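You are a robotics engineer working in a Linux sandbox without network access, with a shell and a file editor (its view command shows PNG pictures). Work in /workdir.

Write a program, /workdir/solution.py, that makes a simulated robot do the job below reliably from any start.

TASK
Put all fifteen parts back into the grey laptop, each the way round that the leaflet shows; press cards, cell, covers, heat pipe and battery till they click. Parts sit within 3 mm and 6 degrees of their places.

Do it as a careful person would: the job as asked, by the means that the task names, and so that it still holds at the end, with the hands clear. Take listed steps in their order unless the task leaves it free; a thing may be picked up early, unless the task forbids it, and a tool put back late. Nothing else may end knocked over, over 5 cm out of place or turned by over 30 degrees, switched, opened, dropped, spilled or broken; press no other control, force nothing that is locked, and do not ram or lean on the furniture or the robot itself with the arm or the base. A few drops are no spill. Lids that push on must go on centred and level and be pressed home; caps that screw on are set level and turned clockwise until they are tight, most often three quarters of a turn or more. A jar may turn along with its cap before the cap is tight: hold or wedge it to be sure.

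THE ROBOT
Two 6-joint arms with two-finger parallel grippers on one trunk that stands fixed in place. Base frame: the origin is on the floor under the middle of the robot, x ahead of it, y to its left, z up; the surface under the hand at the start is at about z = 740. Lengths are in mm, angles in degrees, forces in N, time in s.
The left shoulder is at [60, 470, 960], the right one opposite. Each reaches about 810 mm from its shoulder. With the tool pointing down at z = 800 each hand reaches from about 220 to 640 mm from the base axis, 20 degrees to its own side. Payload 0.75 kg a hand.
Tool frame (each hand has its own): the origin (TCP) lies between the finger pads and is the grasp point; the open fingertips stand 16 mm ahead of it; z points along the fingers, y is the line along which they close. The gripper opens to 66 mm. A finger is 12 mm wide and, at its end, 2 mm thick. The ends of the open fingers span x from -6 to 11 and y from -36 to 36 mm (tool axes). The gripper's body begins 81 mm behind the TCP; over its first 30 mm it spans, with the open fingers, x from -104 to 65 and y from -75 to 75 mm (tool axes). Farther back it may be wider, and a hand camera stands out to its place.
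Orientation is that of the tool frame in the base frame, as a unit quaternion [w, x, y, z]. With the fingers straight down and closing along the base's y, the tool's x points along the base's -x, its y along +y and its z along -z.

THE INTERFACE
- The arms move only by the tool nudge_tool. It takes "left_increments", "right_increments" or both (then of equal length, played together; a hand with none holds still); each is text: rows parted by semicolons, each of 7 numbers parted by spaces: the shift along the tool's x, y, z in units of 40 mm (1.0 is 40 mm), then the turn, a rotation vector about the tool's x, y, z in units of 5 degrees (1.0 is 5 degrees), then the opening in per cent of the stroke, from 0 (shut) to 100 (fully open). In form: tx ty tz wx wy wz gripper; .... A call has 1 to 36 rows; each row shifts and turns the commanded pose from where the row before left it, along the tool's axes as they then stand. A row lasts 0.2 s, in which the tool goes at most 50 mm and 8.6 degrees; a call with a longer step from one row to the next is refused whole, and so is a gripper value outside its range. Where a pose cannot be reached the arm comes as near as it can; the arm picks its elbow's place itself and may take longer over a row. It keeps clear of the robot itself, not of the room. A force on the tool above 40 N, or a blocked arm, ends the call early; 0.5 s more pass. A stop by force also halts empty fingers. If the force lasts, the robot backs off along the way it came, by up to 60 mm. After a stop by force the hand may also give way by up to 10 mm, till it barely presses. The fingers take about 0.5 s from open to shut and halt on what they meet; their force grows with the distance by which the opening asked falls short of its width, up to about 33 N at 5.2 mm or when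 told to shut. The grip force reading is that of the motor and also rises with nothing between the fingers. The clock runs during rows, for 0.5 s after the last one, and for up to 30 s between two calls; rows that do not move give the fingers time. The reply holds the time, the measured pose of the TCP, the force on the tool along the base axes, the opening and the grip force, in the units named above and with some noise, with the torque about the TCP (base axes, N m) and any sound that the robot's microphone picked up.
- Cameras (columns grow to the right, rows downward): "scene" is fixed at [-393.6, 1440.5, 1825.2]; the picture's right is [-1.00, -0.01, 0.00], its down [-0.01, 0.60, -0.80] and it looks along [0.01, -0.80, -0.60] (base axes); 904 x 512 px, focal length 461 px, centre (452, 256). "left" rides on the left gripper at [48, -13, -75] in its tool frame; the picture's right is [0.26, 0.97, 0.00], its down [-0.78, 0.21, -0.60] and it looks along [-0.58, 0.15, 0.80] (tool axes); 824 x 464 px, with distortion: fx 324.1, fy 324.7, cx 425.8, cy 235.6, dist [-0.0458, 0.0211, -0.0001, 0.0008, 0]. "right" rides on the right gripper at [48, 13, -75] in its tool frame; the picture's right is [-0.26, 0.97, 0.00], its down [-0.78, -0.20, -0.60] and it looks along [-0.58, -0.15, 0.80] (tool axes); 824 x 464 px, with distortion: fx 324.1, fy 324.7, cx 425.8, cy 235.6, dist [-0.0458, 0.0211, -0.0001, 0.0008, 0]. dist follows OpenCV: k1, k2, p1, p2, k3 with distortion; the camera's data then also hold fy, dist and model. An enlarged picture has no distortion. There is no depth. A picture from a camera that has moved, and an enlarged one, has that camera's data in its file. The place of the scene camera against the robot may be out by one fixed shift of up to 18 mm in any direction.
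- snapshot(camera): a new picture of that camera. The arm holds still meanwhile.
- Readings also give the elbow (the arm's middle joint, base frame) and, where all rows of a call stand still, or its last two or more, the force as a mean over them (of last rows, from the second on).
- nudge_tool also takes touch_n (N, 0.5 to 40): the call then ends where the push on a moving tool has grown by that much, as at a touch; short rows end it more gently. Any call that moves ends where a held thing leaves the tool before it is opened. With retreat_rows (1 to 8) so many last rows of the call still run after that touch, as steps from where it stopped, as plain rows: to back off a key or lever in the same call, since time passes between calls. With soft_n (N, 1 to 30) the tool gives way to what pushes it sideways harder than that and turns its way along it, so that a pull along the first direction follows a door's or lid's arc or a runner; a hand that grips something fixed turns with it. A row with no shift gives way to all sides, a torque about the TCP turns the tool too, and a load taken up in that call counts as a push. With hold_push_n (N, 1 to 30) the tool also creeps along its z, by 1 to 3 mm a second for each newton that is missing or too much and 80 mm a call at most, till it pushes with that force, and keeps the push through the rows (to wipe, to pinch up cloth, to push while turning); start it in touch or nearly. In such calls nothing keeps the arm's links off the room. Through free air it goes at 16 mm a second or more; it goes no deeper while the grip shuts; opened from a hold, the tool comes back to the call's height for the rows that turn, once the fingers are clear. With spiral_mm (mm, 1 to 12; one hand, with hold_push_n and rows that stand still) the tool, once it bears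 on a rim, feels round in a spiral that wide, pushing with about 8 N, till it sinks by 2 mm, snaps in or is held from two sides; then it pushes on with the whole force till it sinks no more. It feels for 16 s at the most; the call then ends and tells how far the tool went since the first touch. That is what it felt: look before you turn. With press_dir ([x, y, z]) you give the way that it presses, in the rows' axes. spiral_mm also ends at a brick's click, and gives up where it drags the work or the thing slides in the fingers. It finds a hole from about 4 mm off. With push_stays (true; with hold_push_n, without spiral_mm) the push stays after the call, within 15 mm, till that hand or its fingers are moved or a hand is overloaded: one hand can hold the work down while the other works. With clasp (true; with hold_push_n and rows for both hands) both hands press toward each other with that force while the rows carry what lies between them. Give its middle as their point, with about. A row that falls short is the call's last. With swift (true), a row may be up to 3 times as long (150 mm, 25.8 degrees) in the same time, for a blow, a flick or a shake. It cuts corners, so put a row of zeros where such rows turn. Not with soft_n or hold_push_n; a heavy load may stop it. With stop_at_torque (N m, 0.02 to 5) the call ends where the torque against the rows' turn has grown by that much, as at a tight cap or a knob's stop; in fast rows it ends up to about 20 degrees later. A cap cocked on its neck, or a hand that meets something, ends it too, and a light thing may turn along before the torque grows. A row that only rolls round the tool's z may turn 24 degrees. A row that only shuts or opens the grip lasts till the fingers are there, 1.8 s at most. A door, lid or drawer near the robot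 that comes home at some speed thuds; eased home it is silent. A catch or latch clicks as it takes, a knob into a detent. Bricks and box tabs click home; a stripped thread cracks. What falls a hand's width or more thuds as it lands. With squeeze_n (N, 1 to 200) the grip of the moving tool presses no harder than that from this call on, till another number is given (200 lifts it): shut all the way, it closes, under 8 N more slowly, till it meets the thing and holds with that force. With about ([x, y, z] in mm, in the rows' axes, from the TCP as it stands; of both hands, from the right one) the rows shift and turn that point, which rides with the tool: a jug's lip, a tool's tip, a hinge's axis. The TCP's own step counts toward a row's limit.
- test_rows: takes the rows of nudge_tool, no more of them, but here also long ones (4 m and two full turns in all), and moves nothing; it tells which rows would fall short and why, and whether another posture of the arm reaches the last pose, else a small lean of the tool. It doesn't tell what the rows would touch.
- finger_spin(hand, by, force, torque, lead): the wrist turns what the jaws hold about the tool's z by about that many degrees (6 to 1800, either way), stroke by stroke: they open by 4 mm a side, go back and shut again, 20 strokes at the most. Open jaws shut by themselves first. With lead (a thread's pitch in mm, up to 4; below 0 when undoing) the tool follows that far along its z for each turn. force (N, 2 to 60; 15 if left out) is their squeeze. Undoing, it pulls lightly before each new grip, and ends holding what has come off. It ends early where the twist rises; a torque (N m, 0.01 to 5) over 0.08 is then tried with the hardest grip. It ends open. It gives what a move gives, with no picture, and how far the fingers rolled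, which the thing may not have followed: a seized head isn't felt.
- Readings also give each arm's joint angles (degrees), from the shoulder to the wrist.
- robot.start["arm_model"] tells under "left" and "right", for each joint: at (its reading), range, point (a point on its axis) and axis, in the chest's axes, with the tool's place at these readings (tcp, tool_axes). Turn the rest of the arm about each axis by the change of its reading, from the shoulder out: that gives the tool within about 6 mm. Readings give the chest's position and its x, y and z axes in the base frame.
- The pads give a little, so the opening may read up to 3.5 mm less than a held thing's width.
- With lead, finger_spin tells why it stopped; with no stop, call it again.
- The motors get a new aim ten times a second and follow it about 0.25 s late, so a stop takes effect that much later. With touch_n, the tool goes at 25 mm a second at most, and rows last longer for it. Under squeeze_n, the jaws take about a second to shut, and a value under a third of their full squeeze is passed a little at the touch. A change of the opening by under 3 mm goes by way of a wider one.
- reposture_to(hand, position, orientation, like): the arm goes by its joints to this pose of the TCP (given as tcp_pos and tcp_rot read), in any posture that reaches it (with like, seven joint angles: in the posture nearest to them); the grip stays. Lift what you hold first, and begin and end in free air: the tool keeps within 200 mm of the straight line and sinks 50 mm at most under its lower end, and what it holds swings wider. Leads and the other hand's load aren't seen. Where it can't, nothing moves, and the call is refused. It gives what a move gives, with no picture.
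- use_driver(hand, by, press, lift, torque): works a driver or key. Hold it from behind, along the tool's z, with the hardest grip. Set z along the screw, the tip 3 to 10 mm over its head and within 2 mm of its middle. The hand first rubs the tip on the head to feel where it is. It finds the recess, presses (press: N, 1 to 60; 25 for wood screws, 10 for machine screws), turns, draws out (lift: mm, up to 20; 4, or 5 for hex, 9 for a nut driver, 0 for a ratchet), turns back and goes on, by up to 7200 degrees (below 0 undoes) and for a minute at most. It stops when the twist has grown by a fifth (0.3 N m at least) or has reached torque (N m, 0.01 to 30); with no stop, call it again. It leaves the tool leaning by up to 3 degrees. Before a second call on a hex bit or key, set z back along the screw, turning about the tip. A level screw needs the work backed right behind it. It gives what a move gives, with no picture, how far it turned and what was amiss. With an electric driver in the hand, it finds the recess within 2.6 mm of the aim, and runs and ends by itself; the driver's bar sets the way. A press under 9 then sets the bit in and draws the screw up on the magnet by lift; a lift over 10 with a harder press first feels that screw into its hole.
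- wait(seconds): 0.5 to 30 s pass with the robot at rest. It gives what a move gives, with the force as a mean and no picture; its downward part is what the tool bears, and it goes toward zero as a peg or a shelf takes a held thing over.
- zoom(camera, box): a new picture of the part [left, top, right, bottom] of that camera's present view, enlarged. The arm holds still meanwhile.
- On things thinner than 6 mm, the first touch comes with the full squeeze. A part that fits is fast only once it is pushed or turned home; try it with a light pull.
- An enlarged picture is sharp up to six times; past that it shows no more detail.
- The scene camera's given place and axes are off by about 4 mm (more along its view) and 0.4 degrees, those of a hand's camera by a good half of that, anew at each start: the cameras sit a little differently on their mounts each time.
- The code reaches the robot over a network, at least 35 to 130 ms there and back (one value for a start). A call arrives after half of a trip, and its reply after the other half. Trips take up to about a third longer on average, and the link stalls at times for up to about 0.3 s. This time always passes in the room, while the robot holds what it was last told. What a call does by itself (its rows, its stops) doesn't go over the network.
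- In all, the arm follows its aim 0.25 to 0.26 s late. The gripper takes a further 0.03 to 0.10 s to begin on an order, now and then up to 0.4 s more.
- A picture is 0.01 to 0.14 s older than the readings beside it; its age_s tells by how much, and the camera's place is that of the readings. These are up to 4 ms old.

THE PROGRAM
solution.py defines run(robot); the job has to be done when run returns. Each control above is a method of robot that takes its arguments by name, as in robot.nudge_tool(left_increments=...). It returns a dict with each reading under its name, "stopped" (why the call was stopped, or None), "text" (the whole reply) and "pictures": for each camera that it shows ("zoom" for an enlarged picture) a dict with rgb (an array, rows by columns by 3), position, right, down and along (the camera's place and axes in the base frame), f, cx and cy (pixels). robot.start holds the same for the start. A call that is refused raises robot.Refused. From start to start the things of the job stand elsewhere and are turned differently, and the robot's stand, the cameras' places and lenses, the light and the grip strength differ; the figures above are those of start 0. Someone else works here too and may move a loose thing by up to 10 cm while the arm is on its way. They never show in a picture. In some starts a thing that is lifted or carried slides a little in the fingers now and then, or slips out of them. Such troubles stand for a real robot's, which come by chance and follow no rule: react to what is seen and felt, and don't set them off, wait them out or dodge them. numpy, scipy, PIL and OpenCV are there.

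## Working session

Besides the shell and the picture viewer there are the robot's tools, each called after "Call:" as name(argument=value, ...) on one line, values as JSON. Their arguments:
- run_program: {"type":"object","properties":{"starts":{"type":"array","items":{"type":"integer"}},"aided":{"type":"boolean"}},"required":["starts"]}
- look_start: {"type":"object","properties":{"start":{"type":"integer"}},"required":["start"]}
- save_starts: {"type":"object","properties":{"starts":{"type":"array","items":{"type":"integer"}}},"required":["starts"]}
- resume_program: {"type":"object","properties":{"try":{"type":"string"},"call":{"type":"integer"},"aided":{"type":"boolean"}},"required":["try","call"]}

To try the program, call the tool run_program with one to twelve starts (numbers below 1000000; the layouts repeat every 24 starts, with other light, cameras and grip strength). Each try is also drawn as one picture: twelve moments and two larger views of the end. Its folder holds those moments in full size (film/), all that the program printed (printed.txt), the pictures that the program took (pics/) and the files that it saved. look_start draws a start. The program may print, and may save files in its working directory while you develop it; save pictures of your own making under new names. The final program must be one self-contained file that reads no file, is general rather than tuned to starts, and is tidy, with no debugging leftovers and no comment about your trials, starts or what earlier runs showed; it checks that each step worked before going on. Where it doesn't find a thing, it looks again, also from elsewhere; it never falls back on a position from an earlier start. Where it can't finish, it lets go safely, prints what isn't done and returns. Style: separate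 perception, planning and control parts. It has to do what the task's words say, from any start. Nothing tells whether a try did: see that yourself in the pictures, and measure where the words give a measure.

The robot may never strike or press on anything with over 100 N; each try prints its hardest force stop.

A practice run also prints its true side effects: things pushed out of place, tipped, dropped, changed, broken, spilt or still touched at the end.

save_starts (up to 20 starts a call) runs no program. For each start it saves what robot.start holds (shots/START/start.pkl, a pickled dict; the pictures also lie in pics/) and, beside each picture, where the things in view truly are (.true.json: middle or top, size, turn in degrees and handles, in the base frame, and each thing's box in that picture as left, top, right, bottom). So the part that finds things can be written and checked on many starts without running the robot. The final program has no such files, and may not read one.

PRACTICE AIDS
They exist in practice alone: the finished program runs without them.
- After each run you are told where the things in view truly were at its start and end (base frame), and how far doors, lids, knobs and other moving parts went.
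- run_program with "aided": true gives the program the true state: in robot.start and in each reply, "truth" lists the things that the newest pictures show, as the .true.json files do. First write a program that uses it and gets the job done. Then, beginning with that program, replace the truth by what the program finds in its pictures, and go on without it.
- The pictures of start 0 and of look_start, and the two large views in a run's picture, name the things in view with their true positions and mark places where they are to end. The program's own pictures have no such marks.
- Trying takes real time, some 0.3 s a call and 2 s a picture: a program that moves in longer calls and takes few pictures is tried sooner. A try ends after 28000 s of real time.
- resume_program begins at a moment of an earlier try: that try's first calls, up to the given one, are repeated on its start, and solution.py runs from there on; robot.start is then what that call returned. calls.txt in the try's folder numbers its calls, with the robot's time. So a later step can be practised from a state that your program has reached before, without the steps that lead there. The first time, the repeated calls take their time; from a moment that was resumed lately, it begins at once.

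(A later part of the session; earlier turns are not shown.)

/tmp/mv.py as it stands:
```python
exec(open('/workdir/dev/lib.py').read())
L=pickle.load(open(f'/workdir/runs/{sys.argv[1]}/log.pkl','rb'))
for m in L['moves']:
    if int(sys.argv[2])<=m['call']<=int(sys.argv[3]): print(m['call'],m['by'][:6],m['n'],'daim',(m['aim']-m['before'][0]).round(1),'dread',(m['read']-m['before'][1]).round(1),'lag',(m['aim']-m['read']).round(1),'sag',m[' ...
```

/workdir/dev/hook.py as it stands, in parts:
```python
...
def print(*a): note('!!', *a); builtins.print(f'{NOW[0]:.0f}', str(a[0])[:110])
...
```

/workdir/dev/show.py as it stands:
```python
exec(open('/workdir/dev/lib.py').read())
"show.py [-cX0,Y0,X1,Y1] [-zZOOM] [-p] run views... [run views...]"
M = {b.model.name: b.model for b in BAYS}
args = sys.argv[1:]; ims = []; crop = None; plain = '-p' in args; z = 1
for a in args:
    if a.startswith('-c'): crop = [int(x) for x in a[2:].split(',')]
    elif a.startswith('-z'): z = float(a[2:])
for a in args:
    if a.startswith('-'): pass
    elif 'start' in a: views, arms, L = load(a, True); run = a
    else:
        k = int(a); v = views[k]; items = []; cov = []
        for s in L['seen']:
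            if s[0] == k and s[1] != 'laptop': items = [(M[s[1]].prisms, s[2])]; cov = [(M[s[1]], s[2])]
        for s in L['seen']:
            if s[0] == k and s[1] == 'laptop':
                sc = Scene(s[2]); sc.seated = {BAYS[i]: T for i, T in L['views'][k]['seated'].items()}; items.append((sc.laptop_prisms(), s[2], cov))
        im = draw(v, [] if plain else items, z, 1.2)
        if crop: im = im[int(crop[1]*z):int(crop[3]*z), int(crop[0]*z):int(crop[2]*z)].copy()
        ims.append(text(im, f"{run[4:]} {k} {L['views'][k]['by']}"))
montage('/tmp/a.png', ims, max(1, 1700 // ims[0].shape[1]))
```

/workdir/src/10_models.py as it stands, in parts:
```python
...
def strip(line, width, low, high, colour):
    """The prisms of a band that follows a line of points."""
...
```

```bash
cd /workdir && grep -n "" runs/020_start85/notes.txt | awk '/== bay 7/{on=1} /== bay 8/{on=0} on' | cut -c1-170 | head -60
```

```text
259: 457.9 #307 == bay 7 port board state 8
260: 457.9 #307 PICK port board [ 673. -202.  751.] right cost 8.1 pitch 38 spin -24 width 30 at [2. 0. 2.]
261: 467.4 #310     sight 94 0.95 234 [-0.68  0.03  0.43] [ 0.27 -0.53  0.02] at [ 672.7 -202.2  751.1] tilt 0.6
262: 467.4 #310     sight 94 0.38 237 [-0.34 16.15 -0.63] [ 0.12 -0.08  0.04] at [ 673.  -186.1  750.1] tilt 0.1
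263: 468.9 #312     sight 95 0.89 251 [-0.34  0.05 -0.06] [-0.01  0.06 -0.07] at [ 672.3 -202.1  751.1] tilt 0.5
264: 468.9 #312     creep 0 [-1.2  0.3 -2.5  0.1  0.2 -0.3] -> [-1.2  0.3 -2.5  0.1  0.2 -0.3] 1.4
265: 470.7 #314     sight 96 0.88 259 [0.02 0.05 0.3 ] [-0.06  0.07  0.09] at [ 672.3 -202.1  751.4] tilt 0.5
266: 473.9 #317     creep 3 [ 0.9  1.  -1.7  0.1  0.3 -0.1] -> [-0.8  0.3 -4.1 -2.2  0.8 -0.1] 8.3
267: 476.9 #320     inhand 97 0.11 194 [-0.03 -0.75  0.14] [0.01 2.43 0.66] at [ 678.2 -204.6  778. ] tilt 2.5
268: 476.9 #320   held gap 28.4 tip in part [[5.8, 0.0, 2.9], [-1.9, 0.0, 9.4]] turn [ 0.  -2.3  0. ]
269: 480.3 #322     inhand 98 0.15 179 [ 0.13 -2.96  0.88] [-0.02  3.65 -0.58] at [514.4  10.8 786.2] tilt 3.9
270: 480.3 #322 !! port board: the port board is not where it should be
271: 481.9 #324     inhand 99 0.15 179 [-0.3  -2.9   0.32] [-0.07  3.58 -0.05] at [512.8  11.  778.2] tilt 3.5
272: 481.9 #324 !! port board: the port board is not where it should be
273: 485.1 #327     inhand 100 0.15 184 [ 1.06 -0.59 -0.55] [-0.09  3.62  2.34] at [509.6  15.  774.2] tilt 3.3
274: 485.1 #327 !! port board: the port board is not where it should be
275: 486.8 #328 !! putting the port board back
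276: 504.6 #335   refound laptop None [ 1.1  -1.92 -0.69] 0.2
277: 504.6 #335 PICK port board [ 675. -203.  752.] right cost 4.1 pitch 38 spin 0 width 30 at [2. 0. 2.]
278: 514.7 #338     sight 102 0.91 242 [-4.51  3.15 -0.99] [ 0.23 -0.28 23.1 ] at [ 670.6 -199.6  751. ] tilt 0.4
279: 514.7 #338     sight 102 0.34 177 [14.26 -4.97  0.4 ] [-0.26 -0.02 21.99] at [ 689.3 -207.7  752.4] tilt 0.3
280: 514.7 #338 PICK port board [ 671. -200.  752.] right cost 8.0 pitch 38 spin -24 width 30 at [-4.  0.  2.]
281: 517.5 #340     sight 103 0.92 237 [ 0.06  0.   -1.66] [ 0.08 -0.27  0.06] at [ 670.6 -199.6  750.3] tilt 0.3
282: 517.5 #340     sight 103 0.27 247 [ 0.22  4.34 -1.59] [ 0.05 -0.05  0.23] at [ 670.8 -195.3  750.4] tilt 0.1
283: 519.1 #342     sight 104 0.94 244 [-0.29  0.23  0.68] [ 0.03 -0.19  0.02] at [ 670.4 -199.4  751. ] tilt 0.5
284: 520.2 #343     creep 1 [-0.2 -2.1  3.8  0.  -0.  -0.3] -> [-0.6  0.6  1.2  1.1 -0.6 -0.3] 1.0
285: 521.6 #345     sight 105 0.94 245 [ 0.07 -0.16 -0.  ] [ 0.07 -0.17 -0.01] at [ 670.4 -199.5  751. ] tilt 0.7
286: 523.7 #347     creep 2 [-0.3 -1.  -1.7 -0.2 -0.  -0.3] -> [-0.5  0.4 -0.2  0.2 -0.1 -0.1] 0.7
287: 526.7 #350     inhand 106 0.97 184 [-0.88 -1.63  1.25] [-0.83  1.35 -1.79] at [ 667.3 -201.8  771.3] tilt 1.1
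288: 526.7 #350   held gap 29.3 tip in part [[-1.7, 0.1, -2.1], [-9.8, -0.3, 3.8]] turn [-0.4  1.6  1.9]
289: 529.9 #352     inhand 107 0.95 183 [-0.02 -0.01  0.29] [-0.78  0.13 -0.03] at [516.   10.2 782.9] tilt 0.5
290: 529.9 #352     laptop 107 0.69 1031 [-0.77  1.25  2.06] [0.38 0.19 0.  ] z 751.4
291: 529.9 #352   land at [142.    -9.6    1.95] 0 standoff 1.0
292: 531.6 #354     inhand 108 0.95 184 [ 0.01 -0.08  0.33] [-0.31 -0.28 -0.1 ] at [513.5  15.8 761.5] tilt 0.4
293: 531.6 #354     laptop 108 0.66 856 [ 0.25 -0.04  0.3 ] [0.44 0.15 0.  ] z 751.7
294: 531.6 #354     off [-2.11  1.06  8.28] [-0.2   0.13 -0.33]
295: 532.8 #355     creep 1 [ 0.1 -1.2 -2.2  0.1 -0.5  0.3] -> [ 0.2  0.   0.9  0.4 -0.3  0.1] 0.2
296: 534.0 #357     inhand 109 0.95 183 [-0.03  0.03 -0.13] [-0.11  0.27  0.06] at [513.   13.9 755.4] tilt 0.3
297: 534.0 #357     laptop 109 0.66 800 [-0.2   0.16  0.22] [0.37 0.27 0.  ] z 752.0
298: 534.0 #357     off [0.   0.46 2.17] [-0.31  0.07 -0.08]
299: 534.0 #357   landed [0.   0.46 2.17] [-0.31  0.07 -0.08] 
300: 537.3 #360     sight 110 0.90 251 [0.4  0.21 2.14] [-0.2  -0.43 -0.11] at [512.9  14.1 755.3] tilt 0.2
301: 537.3 #360     laptop 110 0.67 1082 [ 0.14  0.17 -0.49] [ 0.35  0.25 -0.  ] z 751.5
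302: 537.3 #360   LIES port board [-0.04  0.35  2.56] [-0.18 -0.41 -0.08] 
303: 545.6 #366     creep 4 [ 1.2  0.4  3.2  0.3 -0.4 -0.2] -> [ 0.4 -1.6  0.8  0.  -0.7  0. ] 1.7
304: 548.0 #368     heard snap stopped None nudge_tool
305: 548.0 #368     lean 6 [138.64  -8.29   7.37] [-10.7, -10.2, 7.7]
306: 549.0 #369     lean 0 [138.45  -8.18   7.37] [-21.7, -20.7, 4.3]
307: 552.1 #372     sight 111 0.88 250 [ 0.15  0.11 -0.93] [-0.04 -0.63  0.22] at [513.1  14.2 754.4] tilt 0.8
308: 552.1 #372     laptop 111 0.62 1073 [ 0.11  0.01 -0.4 ] [-0.17 -0.05  0.  ] z 751.1
309: 552.1 #372   LIES port board [-0.13 -0.48 -1.36] [ 0.47 -0.33  0.02] latched
310: 552.1 #372 == done 7
```

```bash
cd /workdir && python dev/show.py 020_start85 96 97 98 100 102 106 && python /tmp/mv.py 020_start85 313 331 | cut -c1-200
```

```text
313 follow 4 daim [ 0.2  1.5  0.2  0.8 -1.3 -0.9] dread [-0.   1.   1.   1.1 -1.7 -1.7] lag [-0.3  0.2  0.1 -1.5 -0.1  0.5] sag [-0.4 -1.6  0.8 -1.4 -0.2  0. ] q [ 14.  64.  48.  40.  50. 109.] [7. 1.
315 follow 1 daim [-0.1 -1.4  0.7  1.1 -1.1 -0.5] dread [ 0.  -0.   1.4  1.5 -1.2 -0.6] lag [-0.4 -1.1 -0.6 -1.9 -0.   0.7] sag [-0.4 -1.1 -0.1 -1.7  0.2  0.8] q [ 14.  64.  50.  42.  49. 108.] [18.  
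316 follow 1 daim [-0.5 -0.  -0.3  2.  -0.3 -2. ] dread [-0.4  0.1 -0.2  1.5 -0.5 -1.6] lag [-0.4 -1.2 -0.6 -1.3  0.2  0.3] sag [-0.4 -1.1 -0.9 -2.1  0.2  1. ] q [ 13.  64.  50.  43.  48. 106.] [-5.  
317 follow 1 daim [ 0.2  0.1 -0.2  0.5  1.  -0.6] dread [-0.2 -0.  -0.6  0.6  1.4 -0.5] lag [-0.1 -1.1 -0.2 -1.4 -0.1  0.2] sag [-0.3 -1.1 -0.9 -1.5  0.4  0.6] q [ 13.  64.  49.  44.  50. 106.] [-9. -
318 set_op 0 daim [0. 0. 0. 0. 0. 0.] dread [-0.  -0.   0.   0.2  0.  -0.3] lag [-0.1 -1.  -0.2 -1.6 -0.2  0.5] sag [-0.3 -1.1 -0.5 -1.6 -0.4  0.5] q [ 13.  64.  49.  44.  50. 106.] [14.  3.  1.]
319 follow 3 daim [-0.2 -3.9  0.6 -1.4  1.4  1.9] dread [-0.  -3.   0.9 -1.4  0.8  2. ] lag [-0.3 -2.  -0.5 -1.5  0.5  0.4] sag [-0.3 -1.1 -0.5 -1.6 -0.4  0.5] q [ 13.  61.  50.  42.  50. 108.] [24.  
321 follow 12 daim [23.2 -1.7  3.1  2.1  0.8 -3.5] dread [22.9 -2.   2.7  1.5  1.4 -3.3] lag [ 0.1 -1.7 -0.1 -0.9 -0.1  0.2] sag [-0.3 -0.6 -0.8 -1.3  0.3  0.1] q [ 36.  59.  53.  44.  52. 104.] [ 6. 
323 follow 3 daim [ 0.2  3.   0.4  0.2 -1.1  1. ] dread [ 0.1  0.6  0.3  0.1 -0.7  0.9] lag [ 0.1  0.8  0.1 -0.8 -0.5  0.3] sag [-0.1 -0.3 -0.4 -1.1 -0.3  0.5] q [ 36.  59.  53.  44.  51. 105.] [-11. 
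325 follow 4 daim [-0.1 -5.7 -0.3 -2.1  2.8  2.6] dread [-0.  -3.1  0.1 -1.7  1.7  2.2] lag [-0.  -1.8 -0.3 -1.2  0.7  0.7] sag [-0.  -0.6 -0.2 -1.1 -0.2 -0. ] q [ 36.  56.  53.  42.  53. 107.] [13.  
326 follow 3 daim [ 0.2  5.6  0.5  2.2 -2.1 -3.3] dread [ 0.4  3.3  0.2  1.7 -1.6 -2.9] lag [-0.2  0.5 -0.1 -0.7  0.2  0.2] sag [-0.  -0.4 -0.2 -1.   0.4  0.4] q [ 37.  59.  53.  44.  51. 105.] [-10. 
328 follow 4 daim [-0.1 -5.8 -0.2 -2.1  2.8  3.2] dread [-0.3 -3.4 -0.6 -1.9  2.9  3.1] lag [ 0.  -1.8  0.2 -0.9  0.1  0.3] sag [-0.3 -0.8 -0.3 -1.   0.4  0.5] q [ 36.  56.  53.  42.  54. 108.] [14. 1
329 follow 12 daim [-22.7   8.3  -5.2  -3.6  -2.4   3.5] dread [-22.2   6.6  -4.8  -2.9  -2.    3.2] lag [-0.4 -0.1 -0.2 -1.6 -0.3  0.6] sag [-0.1 -0.5 -0.  -0.7 -0.1 -0. ] q [ 14.  63.  48.  39.  52.
330 follow 4 daim [-0.1  1.9 -0.5  0.9 -1.6 -2. ] dread [-0.1  1.4 -0.6  0.7 -1.1 -1.6] lag [-0.5  0.4 -0.1 -1.4 -0.8  0.2] sag [-0.3 -1.5  0.1 -1.4 -0.   0.3] q [ 14.  64.  47.  40.  51. 109.] [-17. 
331 set_op 0 daim [0. 0. 0. 0. 0. 0.] dread [ 0.  -0.   0.1 -0.  -0.1 -0.2] lag [-0.5  0.4 -0.3 -1.4 -0.7  0.4] sag [-0.3 -1.5  0.1 -1.4 -0.   0.3] q [ 14.  64.  47.  40.  51. 109.] [12.  4. -1.]
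```

View /tmp/a.png

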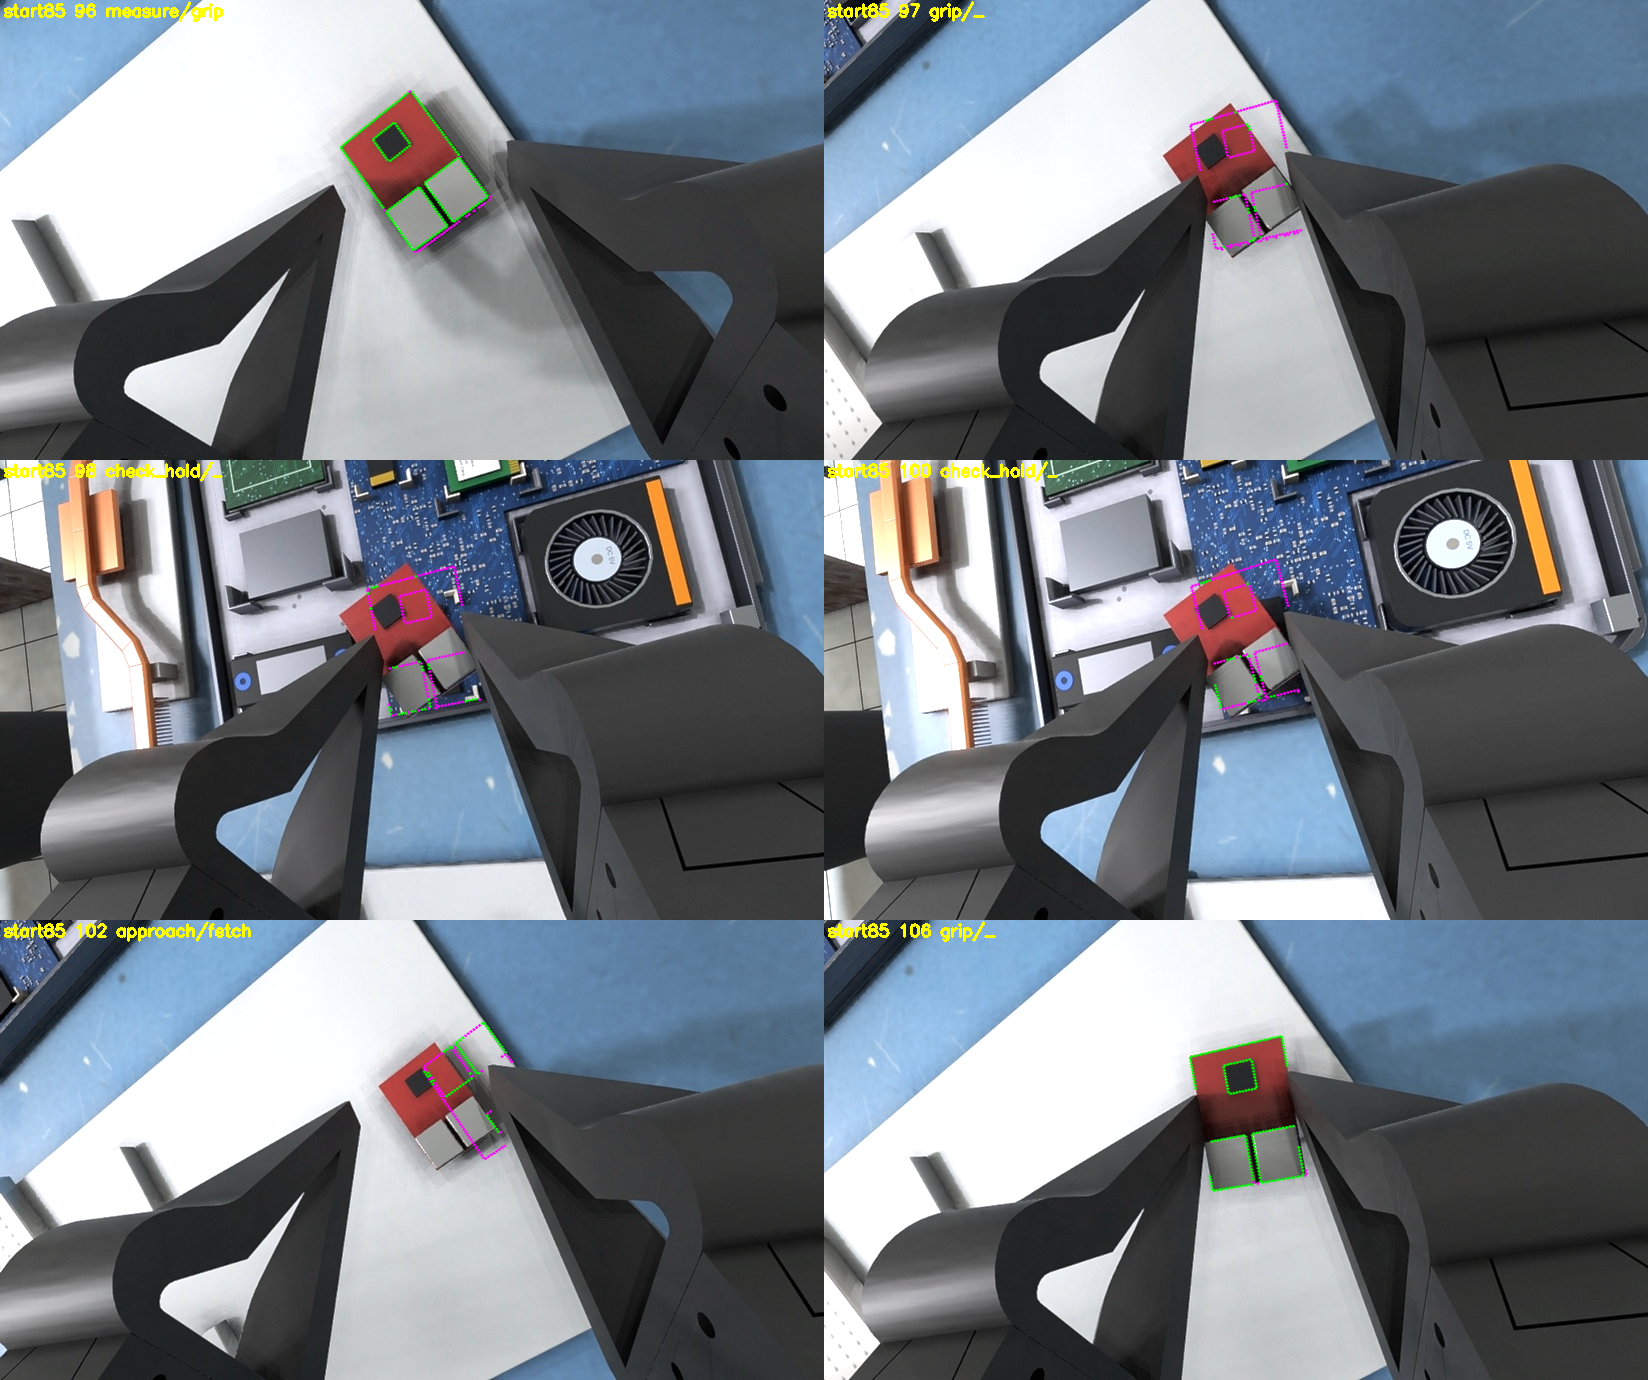

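```bash
cd /workdir && cat > /tmp/t3.py <<'EOF'
import glob,re,numpy as np
rows=[]
for f in sorted(glob.glob('/workdir/runs/0[12][0789]_*/notes.txt')):
    if f.split('/')[3][:3] not in ('017','018','019','020'): continue
    L=open(f).read().split('\n'); name=''
    for i,l in enumerate(L):
        if 'PICK' in l: name=l.split('PICK')[1].split('[')[0].strip()
        if ('held gap' in l or 'fingers missed the' in l) and 'rim' not in l:
            j=i-1
            while 'creep' not in L[j] and 'PICK' not in L[j]: j-=1
            if 'creep' not in L[j]: continue
            n=int(L[j].split('creep')[1].split()[0]); e=[float(x) for x in L[j].split('->')[1].split(']')[0].strip(' [').split()]
            sup=float(L[i-1].split()[4]) if 'inhand' in L[i-1] else -1
            rows.append((f.split('/')[3],name,n,e,sup,'missed' in l))
z=np.array([r[3][2] for r in rows]); print(len(z), np.percentile(z,[0,1,5,25,50,75,95,99,100]))
for r in rows:
    if r[3][2]<-1.6 or r[5] or r[4]<0.6: print(r)
EOF
python /tmp/t3.py
```

```text
844 [-7.6   -3.085 -0.9   -0.5   -0.1    0.2    0.7    1.114  3.7  ]
('017_start28', 'touchpad', 1, [0.7, 0.2, 0.5, -0.4, 0.2, 0.3], -1, True)
('017_start28', 'touchpad', 2, [-0.7, 0.4, -0.7, -0.1, 0.4, -0.1], -1, True)
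('017_start28', 'touchpad', 3, [0.4, 0.6, -0.9, 0.9, -0.2, 0.1], -1, True)
('017_start28', 'touchpad', 1, [-0.8, -0.0, -0.3, -2.3, 0.2, 0.7], -1, True)
('017_start28', 'touchpad', 2, [0.5, -0.2, -0.1, 0.3, -0.6, 0.3], -1, True)
('017_start28', 'touchpad', 1, [0.1, -0.3, -0.6, -0.7, 1.0, -1.1], -1, True)
('017_start28', 'touchpad', 3, [-1.1, -0.5, -2.7, -1.3, 0.9, -0.7], -1, True)
('017_start28', 'touchpad', 3, [-0.9, 0.8, -2.8, -2.8, 0.6, 0.2], -1, True)
('017_start28', 'fan', 1, [0.3, 1.2, 0.4, 1.4, -0.6, 0.1], -1, True)
('017_start28', 'fan', 1, [0.2, 0.2, 0.2, 0.7, -0.5, 0.1], -1, True)
('017_start28', 'fan', 0, [0.9, -0.2, -0.0, -0.1, 0.5, -0.3], -1, True)
('017_start28', 'fan', 2, [-0.8, 0.1, 0.5, -0.1, 0.2, 0.7], -1, True)
('017_start28', 'fan', 1, [0.4, -0.3, 0.1, 0.9, -0.9, 0.2], -1, True)
('017_start28', 'fan', 0, [-0.5, 0.2, 0.5, -0.1, 0.2, 0.1], -1, True)
('017_start28', 'fan', 0, [0.3, 0.1, 0.2, -0.1, -0.2, 0.5], -1, True)
('017_start28', 'memory module', 0, [1.4, -0.1, -0.3, -0.0, -0.1, -0.0], -1, True)
('017_start28', 'memory module', 1, [0.1, -0.7, 0.1, 0.3, 0.1, -0.2], -1, True)
('017_start28', 'memory module', 0, [1.0, 0.6, 0.4, -0.1, 0.2, 0.1], -1, True)
('017_start28', 'memory module', 1, [-1.0, -0.1, -0.5, 0.0, 0.3, -0.4], -1, True)
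('017_start28', 'memory module', 3, [0.7, -0.3, 0.4, 1.3, -0.5, -0.5], -1, True)
('017_start28', 'memory module', 1, [0.3, -0.8, 0.1, 0.2, 0.2, -0.5], -1, True)
('017_start28', 'memory module', 0, [0.6, 0.8, 0.4, -0.1, 0.0, 0.4], -1, True)
('017_start28', 'memory module', 0, [1.2, 0.2, 0.6, -0.3, -0.0, -0.1], -1, True)
('017_start28', 'memory module', 3, [-1.6, -0.9, -3.3, 3.6, 3.1, 3.4], -1, True)
('017_start28', 'memory module', 3, [-0.9, -0.9, -2.0, 0.5, 0.5, 1.0], 0.93, False)
('017_start28', 'port board', 3, [-0.9, -0.1, -2.0, 1.9, 0.9, 0.7], 0.96, False)
('017_start28', 'wireless card', 2, [0.0, -0.1, -0.1, -1.4, -0.0, -0.1], -1, True)
('017_start28', 'wireless card', 0, [-1.4, 0.1, -0.7, -0.1, 0.1, 0.1], -1, True)
('017_start28', 'wireless card', 1, [-0.2, 0.2, 0.1, -0.1, -0.1, -0.1], -1, True)
('017_start28', 'wireless card', 0, [-0.5, -0.0, -0.8, 0.2, -0.1, -0.1], -1, True)
('017_start28', 'wireless card', 2, [-0.3, -1.7, -0.2, -0.0, -0.1, -0.0], -1, True)
('017_start28', 'wireless card', 0, [0.1, -0.8, 0.6, 0.2, -0.1, -0.3], -1, True)
('017_start28', 'wireless card', 0, [-0.1, -0.8, -0.5, -0.2, -0.3, -0.5], -1, True)
('017_start28', 'wireless card', 3, [-3.5, 1.2, -3.4, 2.0, 0.2, 1.8], -1, True)
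('017_start28', 'clock cell', 2, [0.1, 0.2, 0.5, 0.8, 1.0, -0.7], -1, True)
('017_start28', 'clock cell', 0, [-0.4, -0.0, -0.2, -0.3, 0.2, 0.5], -1, True)
('017_start28', 'clock cell', 1, [-0.8, 1.2, -0.5, 0.2, 0.6, -0.2], -1, True)
('017_start28', 'clock cell', 1, [0.5, 0.6, 0.3, 0.2, -0.9, 0.3], -1, True)
('017_start28', 'clock cell', 0, [0.8, -0.8, -0.3, 0.2, -0.3, -0.0], -1, True)
('017_start28', 'clock cell', 0, [-1.6, 1.2, 0.1, -0.1, 0.3, -0.2], -1, True)
('017_start28', 'drive card', 0, [1.6, 0.4, 0.1, -0.0, -0.1, 0.1], -1, True)
('017_start28', 'heat pipe', 0, [0.8, -0.6, 0.8, -0.2, -0.1, 0.1], -1, True)
('017_start28', 'heat pipe', 2, [-0.6, 0.6, -0.4, 1.1, -0.2, -0.1], -1, True)
('017_start28', 'heat pipe', 0, [0.1, -0.8, 0.7, 0.1, -0.1, 0.1], -1, True)
('017_start28', 'heat pipe', 0, [1.8, -0.3, 0.1, 0.1, 0.0, 0.5], -1, True)
('017_start28', 'heat pipe', 0, [0.3, -0.4, 0.4, 0.0, -0.2, -0.0], -1, True)
('017_start28', 'heat pipe', 0, [1.8, 0.6, -0.0, -0.1, -0.6, 0.1], -1, True)
('017_start28', 'heat pipe', 1, [0.5, -0.1, 0.2, -0.3, 1.4, -1.7], -1, True)
('017_start28', 'heat pipe', 2, [-0.4, 1.0, -0.6, -0.1, 0.7, -0.4], -1, True)
('017_start28', 'heat pipe', 0, [-1.0, -0.9, -0.0, -0.2, -0.0, 0.2], -1, True)
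('017_start28', 'touchpad', 3, [-2.8, 1.0, -3.8, -0.4, 1.8, -0.8], -1, True)
('017_start28', 'memory module', 0, [0.0, 0.3, -0.5, 0.3, 0.5, -0.0], -1, True)
('017_start28', 'memory module', 1, [0.0, 0.0, -0.2, 1.4, -1.0, -0.1], -1, True)
('017_start28', 'memory module', 0, [-0.1, -0.8, 0.7, -0.3, -0.0, 0.1], -1, True)
('017_start28', 'memory module', 1, [-0.6, -0.4, -0.4, -0.2, -0.2, -0.1], -1, True)
('017_start28', 'memory module', 1, [0.3, 0.4, -0.6, 0.5, 0.1, 0.1], -1, True)
('017_start28', 'memory module', 3, [0.9, 1.6, -2.6, -3.0, 1.0, -0.4], -1, True)
('017_start28', 'memory module', 1, [-0.8, 0.3, -0.1, 0.4, -0.3, 0.5], -1, True)
('017_start28', 'memory module', 1, [-1.1, 0.7, -0.2, 1.0, -0.4, 0.1], -1, True)
('017_start28', 'wireless card', 1, [0.1, 0.4, 0.4, -0.2, 0.1, -0.2], -1, True)
('017_start29', 'wireless card', 3, [-1.7, 0.6, -1.9, 2.2, 1.8, 1.5], 0.96, False)
('017_start36', 'port board', 0, [-0.3, -1.2, -0.7, -0.1, -0.3, 0.4], -1, True)
('017_start36', 'port board', 3, [-3.3, -1.3, -7.6, -1.4, 3.4, 0.4], -1, True)
('017_start36', 'port board', 3, [-0.1, -0.0, -1.8, -0.5, 0.4, 0.1], 0.95, False)
('017_start36', 'wireless card', 3, [-2.9, -1.0, -1.9, 1.8, 0.6, -0.2], 0.9, False)
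('017_start37', 'memory module', 3, [-2.0, 0.0, -2.6, -0.3, 1.8, -0.6], 0.94, False)
('017_start42', 'memory module', 0, [-1.0, 0.2, -0.3, -0.0, 0.1, -0.1], -1, True)
('017_start42', 'memory module', 3, [-1.6, 1.1, -3.6, 0.1, 2.0, -2.4], 0.94, False)
('017_start45', 'speaker', 3, [-0.6, -0.7, -1.8, -1.5, -0.1, -0.2], 0.96, False)
('017_start45', 'memory module', 3, [-0.9, 1.0, -2.5, 1.2, 0.2, -0.2], 0.95, False)
('018_start50', 'wireless card', 3, [-1.2, -1.2, -2.2, -0.4, 0.4, 0.1], 0.89, False)
('018_start52', 'port board', 3, [-0.4, -0.3, -1.8, 2.8, 1.5, 0.9], 0.9, False)
('018_start61', 'memory module', 1, [-0.3, -0.1, 0.6, -0.9, 0.5, -0.4], -1, True)
('018_start61', 'shield', 3, [-0.9, 2.5, -5.1, -1.2, 1.0, -1.8], -1, True)
('018_start71', 'speaker', 3, [-2.8, 0.5, -3.7, -1.3, 0.4, -1.4], 0.99, False)
('019_start58', 'memory module', 3, [-1.7, 1.9, -3.3, -1.9, 2.7, -2.1], -1, True)
('019_start63', 'memory module', 3, [-2.8, 1.1, -2.2, 0.2, 0.3, -0.0], 0.95, False)
('019_start64', 'heat pipe', 3, [-1.7, -2.8, -2.4, -0.1, 0.3, -0.3], 0.92, False)
('019_start64', 'heat pipe', 0, [0.1, -0.2, -0.9, 0.1, 1.1, 0.7], -1, True)
('019_start66', 'fan', 3, [-0.6, -1.3, -2.2, -0.3, -0.0, -0.2], 0.96, False)
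('020_start76', 'port board', 3, [-2.9, -1.4, -1.9, 0.5, 1.8, 0.7], 0.91, False)
('020_start85', 'memory module', 3, [-0.9, 0.7, -2.1, 0.5, 1.1, -0.2], 0.97, False)
('020_start85', 'port board', 3, [-0.8, 0.3, -4.1, -2.2, 0.8, -0.1], 0.11, False)
('020_start85', 'heat spreader', 3, [-3.3, 0.8, -2.4, 1.1, -0.4, 0.3], 0.92, False)
('020_start86', 'heat pipe', 2, [-0.5, -0.2, -0.2, -0.1, 0.0, 0.3], 0.42, False)
```

```bash
cd /workdir && for s in 86 74; do awk '/== bay 13/{on=1} /== bay 14/{on=0} on' runs/020_start$s/notes.txt | cut -c1-165 | head -42; echo; done; for f in runs/020*/notes.txt; do awk -v f=$f '/== bay 13/{on=1} /== bay 14/{on=0} on && /PICK/{p=$0} on && /held gap/{print f, substr(p, index(p,"cost"), 45), substr($0, index($0,"held"), 110)}' $f; done | cut -c10-200
```

```text
 758.0 #506 == bay 13 heat pipe state 14
 758.0 #506 PICK heat pipe [348. -28. 752.] right cost 10.1 pitch 27 spin 0 width 10 at [23.  0.  4.]
 763.2 #508     sight 144 0.81 292 [ 1.04  0.71 -0.34] [-1.33 -1.47  0.18] at [348.6 -27.8 751.7] tilt 2.0
 764.7 #510     sight 145 0.86 203 [-0.35 -0.2  -0.28] [-0.11  0.32  0.22] at [348.3 -28.  751.4] tilt 1.9
 767.9 #513     creep 3 [ 1.4  3.4  7.1  0.9 -0.7  0.3] -> [-0.2 -0.8  1.4  1.5 -0.6 -0.5] 1.1
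 769.3 #515     sight 146 0.80 207 [ 0.02 -0.12 -0.17] [-0.17  0.34  0.03] at [348.3 -28.1 751.2] tilt 1.8
 771.5 #517     creep 2 [-0.5 -2.5 -2.   0.3  0.5 -0.4] -> [-0.5 -0.2 -0.2 -0.1  0.   0.3] 0.7
 774.6 #520     inhand 147 0.42 157 [-1.31 -7.99 -7.24] [1.12 0.5  0.33] at [350.8 -34.4 771.5] tilt 0.5
 774.6 #520   held gap 10.3 tip in part [[26.8, -0.0, 2.2], [17.9, 0.0, 6.8]] turn [ 0.  -0.1 -0. ]
 775.7 #521     heard None stopped stopped in row 2 (right hand): the held thing left the tool; the commanded pose is now the measured one nudge_tool
 775.7 #521 !! heat pipe: stopped in row 2 (right hand): the held thing left the tool; the commanded pose is now the measured one
 782.9 #526   discover [148] 1 [('heat pipe', 346, -27, -95)] missing []
 782.9 #526 PICK heat pipe [346. -27. 752.] right cost 10.8 pitch 32 spin 0 width 10 at [9. 0. 7.]
 788.0 #528     sight 149 0.85 262 [-1.01 -0.71 -0.66] [-1.32 -1.52  0.2 ] at [345.4 -27.4 751.3] tilt 2.0
 789.4 #530     sight 150 0.80 225 [-0.31  0.23  0.14] [-0.48 -0.13  0.16] at [345.1 -27.2 751.5] tilt 2.4
 789.4 #530     creep 0 [ 0.   0.2 -0.7 -0.3  0.7  0.4] -> [ 0.   0.2 -0.7 -0.3  0.7  0.4] 0.4
 791.0 #532     sight 151 0.83 204 [ 0.17 -0.14 -0.51] [-0.07 -0.03  0.06] at [345.3 -27.3 751. ] tilt 2.5
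 792.3 #533     creep 1 [ 3.1  1.7 -2.  -0.  -0.6 -0. ] -> [-0.8  0.3 -0.5  1.   1.8  1. ] 1.6
 795.3 #536     inhand 152 0.87 152 [-0.16  0.44 -1.4 ] [0.72 0.46 0.83] at [345.7 -25.2 775.3] tilt 1.1
 795.3 #536   held gap 9.1 tip in part [[14.0, 0.1, 6.1], [5.4, 0.3, 11.2]] turn [-0.2  1.2 -1.1]
 798.7 #538     inhand 153 0.88 153 [-0.43 -0.53  2.12] [-1.82 -0.89  0.32] at [594.5 -39.1 774.6] tilt 13.1
 798.7 #538     laptop 153 0.65 1138 [-1.35 -0.56  1.05] [0.45 0.24 0.  ] z 750.0
 798.7 #538   land at [ 0.   76.39  6.61] 15 standoff -6.5
 800.4 #540     inhand 154 0.89 152 [-0.01  0.03  0.08] [-0.04 -0.67  0.05] at [598.9 -33.7 766.4] tilt 16.0
 800.4 #540     laptop 154 0.70 989 [ 0.16 -0.07 -0.33] [0.42 0.03 0.  ] z 749.6
 800.4 #540     off [-1.15  5.5   8.44] [ 0.63 -0.22 -0.39]
 805.8 #545     creep 5 [-1.9 -0.5 -3.3  0.3  0.3  0.4] -> [-0.2 -0.3 -0.5  0.1  0.5 -0.1] 0.4
 807.0 #547     inhand 155 0.90 153 [ 0.01 -0.   -0.02] [-0.08 -0.35 -0.  ] at [597.1 -34.4 759.2] tilt 15.9
 807.0 #547     laptop 155 0.72 891 [-0.02 -0.16  0.46] [ 0.41  0.21 -0.  ] z 750.1
 807.0 #547     off [-0.37  1.75  1.5 ] [ 0.53 -0.55 -0.43]
 810.6 #550     creep 2 [-1.3 -0.2 -5.1  0.2  0.9  0.9] -> [ 0.4  0.  -0.1  0.3  1.5  0.3] 0.9
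 811.9 #552     inhand 156 0.92 154 [-0.04 -0.08 -0.22] [-0.8  -0.76 -0.11] at [595.7 -35.3 758.6] tilt 16.3
 811.9 #552     laptop 156 0.73 842 [-0.06  0.17  0.04] [ 0.38  0.23 -0.  ] z 750.1
 811.9 #552     off [0.33 0.23 1.33] [ 0.88 -1.09  0.29]
 811.9 #552   landed [0.33 0.23 1.33] [ 0.88 -1.09  0.29] 
 813.6 #553     heard snap stopped None nudge_tool
 815.2 #555     sight 157 0.88 207 [ 0.13 -0.13  0.14] [-0.64 -1.27  0.05] at [596.6 -35.  752.7] tilt 1.1
 815.2 #555     laptop 157 0.69 1245 [ 0.14  0.02 -0.44] [ 0.4   0.13 -0.  ] z 749.7
 815.2 #555   LIES heat pipe [ 0.34 -0.01  0.55] [-0.66 -1.17 -0.09] latched
 815.2 #555 == done 13
 817.9 #557     sight 158 0.84 518 [2.23 0.6  0.9 ] [ 1.86 -0.11 -0.55] at [451.5 -38.  747.8] tilt 2.3
 817.9 #557     laptop 158 0.83 992 [ 2.25 -0.01 -0.2 ] [ 1.2  -0.73  0.  ] z 749.5

 717.2 #469 == bay 13 heat pipe state 14
 717.2 #469 PICK heat pipe [351. -27. 752.] right cost 5.8 pitch 32 spin 0 width 10 at [22.  0.  5.]
 722.8 #471     sight 140 0.84 306 [-0.25  2.84 -1.35] [0.63 0.54 0.32] at [350.7 -24.  750.7] tilt 0.8
 724.3 #473     sight 141 0.88 207 [0.23 0.28 0.63] [ 0.28 -0.01  0.03] at [350.9 -23.8 751.3] tilt 1.1
 725.6 #474     creep 1 [ 2.1  2.3  1.2  0.3 -0.6 -0.1] -> [-0.5  1.2  0.7 -0.  -0.   0.4] 1.3
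 727.0 #476     sight 142 0.86 197 [0.09 0.01 0.57] [0.13 0.19 0.04] at [351.  -23.8 751.9] tilt 1.3
 730.3 #479     creep 3 [ 2.2 -0.8 -1.   0.1 -0.2 -0. ] -> [-1.4  1.3  0.1  1.2  0.6  1.2] 2.0
 733.4 #482     inhand 143 0.97 141 [0.26 0.48 0.23] [-2.98 -1.61 -1.54] at [352.2 -20.2 775.4] tilt 1.0
 733.4 #482   held gap 10.2 tip in part [[28.1, 0.5, 0.9], [19.6, -0.0, 6.3]] turn [ 1.7 -0.5  2.9]
 736.1 #483     heard None stopped stopped in row 10 (right hand): the held thing left the tool; the commanded pose is now the measured one nudge_tool
 736.1 #483 !! heat pipe: stopped in row 10 (right hand): the held thing left the tool; the commanded pose is now the measured one
 742.1 #488   discover [144] 1 [] missing ['heat pipe']
 744.5 #490   discover [145] 1 [] missing ['heat pipe']
 747.1 #492   discover [146] 1 [] missing ['heat pipe']
 750.3 #494   discover [147] 1 [('heat pipe', 389, -6, -101)] missing []
 750.3 #494 PICK heat pipe [389.  -6. 752.] right cost 6.5 pitch 38 spin 0 width 10 at [9. 0. 7.]
 755.6 #496     sight 148 0.69 243 [ 1.75  2.49 -1.9 ] [ 8.52 -1.52  0.94] at [390.4  -3.5 750.1] tilt 8.7
 755.6 #496 PICK heat pipe [390.  -4. 752.] right cost 6.4 pitch 27 spin 0 width 36 at [-0.  0.  1.]
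 759.4 #498     sight 149 0.65 466 [-0.24 -1.64 -1.6 ] [10.67 -1.28 -0.73] at [390.2  -5.2 750.4] tilt 10.7
 759.4 #498 PICK heat pipe [390.  -5. 752.] right cost 6.7 pitch 32 spin 0 width 36 at [-4.  0.  2.]
 763.2 #500     sight 150 0.56 476 [-1.25  0.81  1.77] [ 0.67 -1.02 -0.21] at [388.9  -4.4 753.8] tilt 1.2
 763.2 #500 PICK heat pipe [389.  -4. 752.] right cost 6.5 pitch 38 spin 0 width 10 at [9. 0. 7.]
 766.9 #502     sight 151 0.75 239 [ 1.32  1.02 -2.13] [ 8.6  -2.12  1.  ] at [390.2  -3.4 749.9] tilt 8.9
 766.9 #502 PICK heat pipe [390.  -3. 752.] right cost 6.4 pitch 27 spin 0 width 36 at [-0.  0.  1.]
 770.8 #504     sight 152 0.58 456 [-1.16 -1.34  1.89] [ 0.   -1.07 -1.14] at [389.1  -4.7 753.8] tilt 1.1
 770.8 #504 PICK heat pipe [389.  -5. 752.] right cost 7.1 pitch 32 spin 0 width 10 at [22.  0.  5.]
 774.9 #506     sight 153 0.78 219 [ 0.54  1.08 -5.47] [6.88 4.07 0.03] at [389.6  -3.6 746.5] tilt 8.0
 776.8 #508     sight 154 0.84 185 [ 1.05 -0.06  5.69] [ 3.84 -3.4   0.4 ] at [390.7  -3.7 752.2] tilt 10.7
 779.1 #510     creep 2 [ 1.4 -0.5  9.2 -3.9 -3.8 -0.7] -> [ 0.2 -0.5  0.9 -2.8 -0.1 -1.7] 1.3
 781.4 #512     sight 155 0.64 183 [ 0.35 -0.07 -4.32] [ 1.3  -0.1  -0.41] at [391.   -3.7 747.9] tilt 12.0
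 784.8 #515     creep 3 [ 1.5  1.8 -1.8  1.5 -3.8 -0.7] -> [-0.6 -1.2 -1.5  2.5 -1.6 -1.6] 3.6
 787.8 #518     inhand 156 0.72 137 [1.33 4.23 0.91] [ 2.77  0.38 -2.21] at [390.9   0.6 768. ] tilt 13.8
 787.8 #518   held gap 10.0 tip in part [[29.6, 0.5, 3.0], [20.9, 0.4, 7.9]] turn [-3.5  2.7  0.5]
 790.9 #520     inhand 157 0.95 137 [ 0.29 -0.9   2.27] [ 0.48 -0.64  0.2 ] at [596.3 -74.3 782.6] tilt 9.9
 790.9 #520     laptop 157 0.70 1317 [ 0.11 -0.37  0.1 ] [-0.99  0.1   0.  ] z 753.2
 790.9 #520   land at [ 0.   76.73  5.08] 10 standoff -4.6
 792.5 #522     inhand 158 0.97 137 [ 0.05 -0.04  0.15] [ 0.14 -0.15 -0.03] at [597.4 -70.5 762.5] tilt 9.9
 792.5 #522     laptop 158 0.69 967 [ 0.02 -0.14 -0.6 ] [-0.33  0.38  0.  ] z 752.6
 792.5 #522     off [-0.47  2.34  4.9 ] [ 0.25 -0.22 -0.07]
 801.1 #530     creep 8 [-0.2  0.2  1.1  0.4 -0.1  0.1] -> [ 1.7  1.2  2.5  0.6 -0.3 -0.4] 1.6
 802.2 #532     inhand 159 0.85 135 [-0.35  0.3  -0.75] [-4.51  1.67 -1.22] at [594.5 -71.5 757.2] tilt 5.4
 802.2 #532     laptop 159 0.70 929 [0.24 0.4  0.32] [-0.28  0.55  0.  ] z 753.0

start73/notes.txt cost 6.9 pitch 35 spin 0 width 10 at [22.  0. held gap 9.3 tip in part [[27.0, -0.0, 2.4], [18.6, -0.0, 7.9]] turn [-0.5  1.9  0.1]
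start74/notes.txt cost 5.8 pitch 32 spin 0 width 10 at [22.  0. held gap 10.2 tip in part [[28.1, 0.5, 0.9], [19.6, -0.0, 6.3]] turn [ 1.7 -0.5  2.9]
start74/notes.txt cost 7.1 pitch 32 spin 0 width 10 at [22.  0. held gap 10.0 tip in part [[29.6, 0.5, 3.0], [20.9, 0.4, 7.9]] turn [-3.5  2.7  0.5]
start75/notes.txt cost 8.1 pitch 27 spin 0 width 10 at [23.  0. held gap 9.2 tip in part [[27.0, 0.0, 2.8], [18.1, -0.0, 7.4]] turn [-0.1 -0.2  0.2]
start76/notes.txt cost 15.0 pitch 27 spin 0 width 10 at [-23.   held gap 9.4 tip in part [[-26.9, 0.0, 2.2], [-18.0, -0.0, 6.7]] turn [ 0.4 -0.3 -0.2]
start77/notes.txt cost 8.3 pitch 35 spin 0 width 10 at [22.  0. held gap 8.9 tip in part [[26.8, -0.1, 3.1], [18.4, -0.1, 8.7]] turn [-0.4  1.5  0.2]
start79/notes.txt cost 0.1 pitch 14 spin 0 width 36 at [2. 0. 0 held gap 35.1 tip in part [[-2.0, 0.1, -0.3], [7.7, 0.2, 2.1]] turn [1.  0.1 0.7]
start82/notes.txt cost 5.9 pitch 32 spin 0 width 10 at [-22.    held gap 9.0 tip in part [[-26.8, 0.1, 1.8], [-18.2, 0.0, 7.0]] turn [-0.6  1.1 -0.4]
start83/notes.txt cost 3.4 pitch 35 spin 0 width 10 at [22.  0. held gap 9.0 tip in part [[26.4, -0.1, 2.4], [18.0, -0.1, 7.9]] turn [0.4 1.6 0.4]
start85/notes.txt cost 1.0 pitch 21 spin 0 width 36 at [-3.  0. held gap 35.3 tip in part [[-8.1, -0.1, -0.6], [1.3, 0.0, 2.9]] turn [-0.1  0.2  0.7]
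start86/notes.txt cost 10.1 pitch 27 spin 0 width 10 at [23.  0 held gap 10.3 tip in part [[26.8, -0.0, 2.2], [17.9, 0.0, 6.8]] turn [ 0.  -0.1 -0. ]
start86/notes.txt cost 10.8 pitch 32 spin 0 width 10 at [9. 0.  held gap 9.1 tip in part [[14.0, 0.1, 6.1], [5.4, 0.3, 11.2]] turn [-0.2  1.2 -1.1]
start88/notes.txt cost 3.4 pitch 35 spin 0 width 10 at [22.  0. held gap 9.6 tip in part [[26.5, -0.1, 1.5], [18.3, -0.1, 7.2]] turn [ 0.1 -0.1  0.4]
start95/notes.txt cost 6.5 pitch 35 spin 0 width 10 at [-22.    held gap 9.2 tip in part [[-25.8, 0.0, 2.0], [-17.5, 0.0, 7.6]] turn [-0.2  1.1 -0. ]
```

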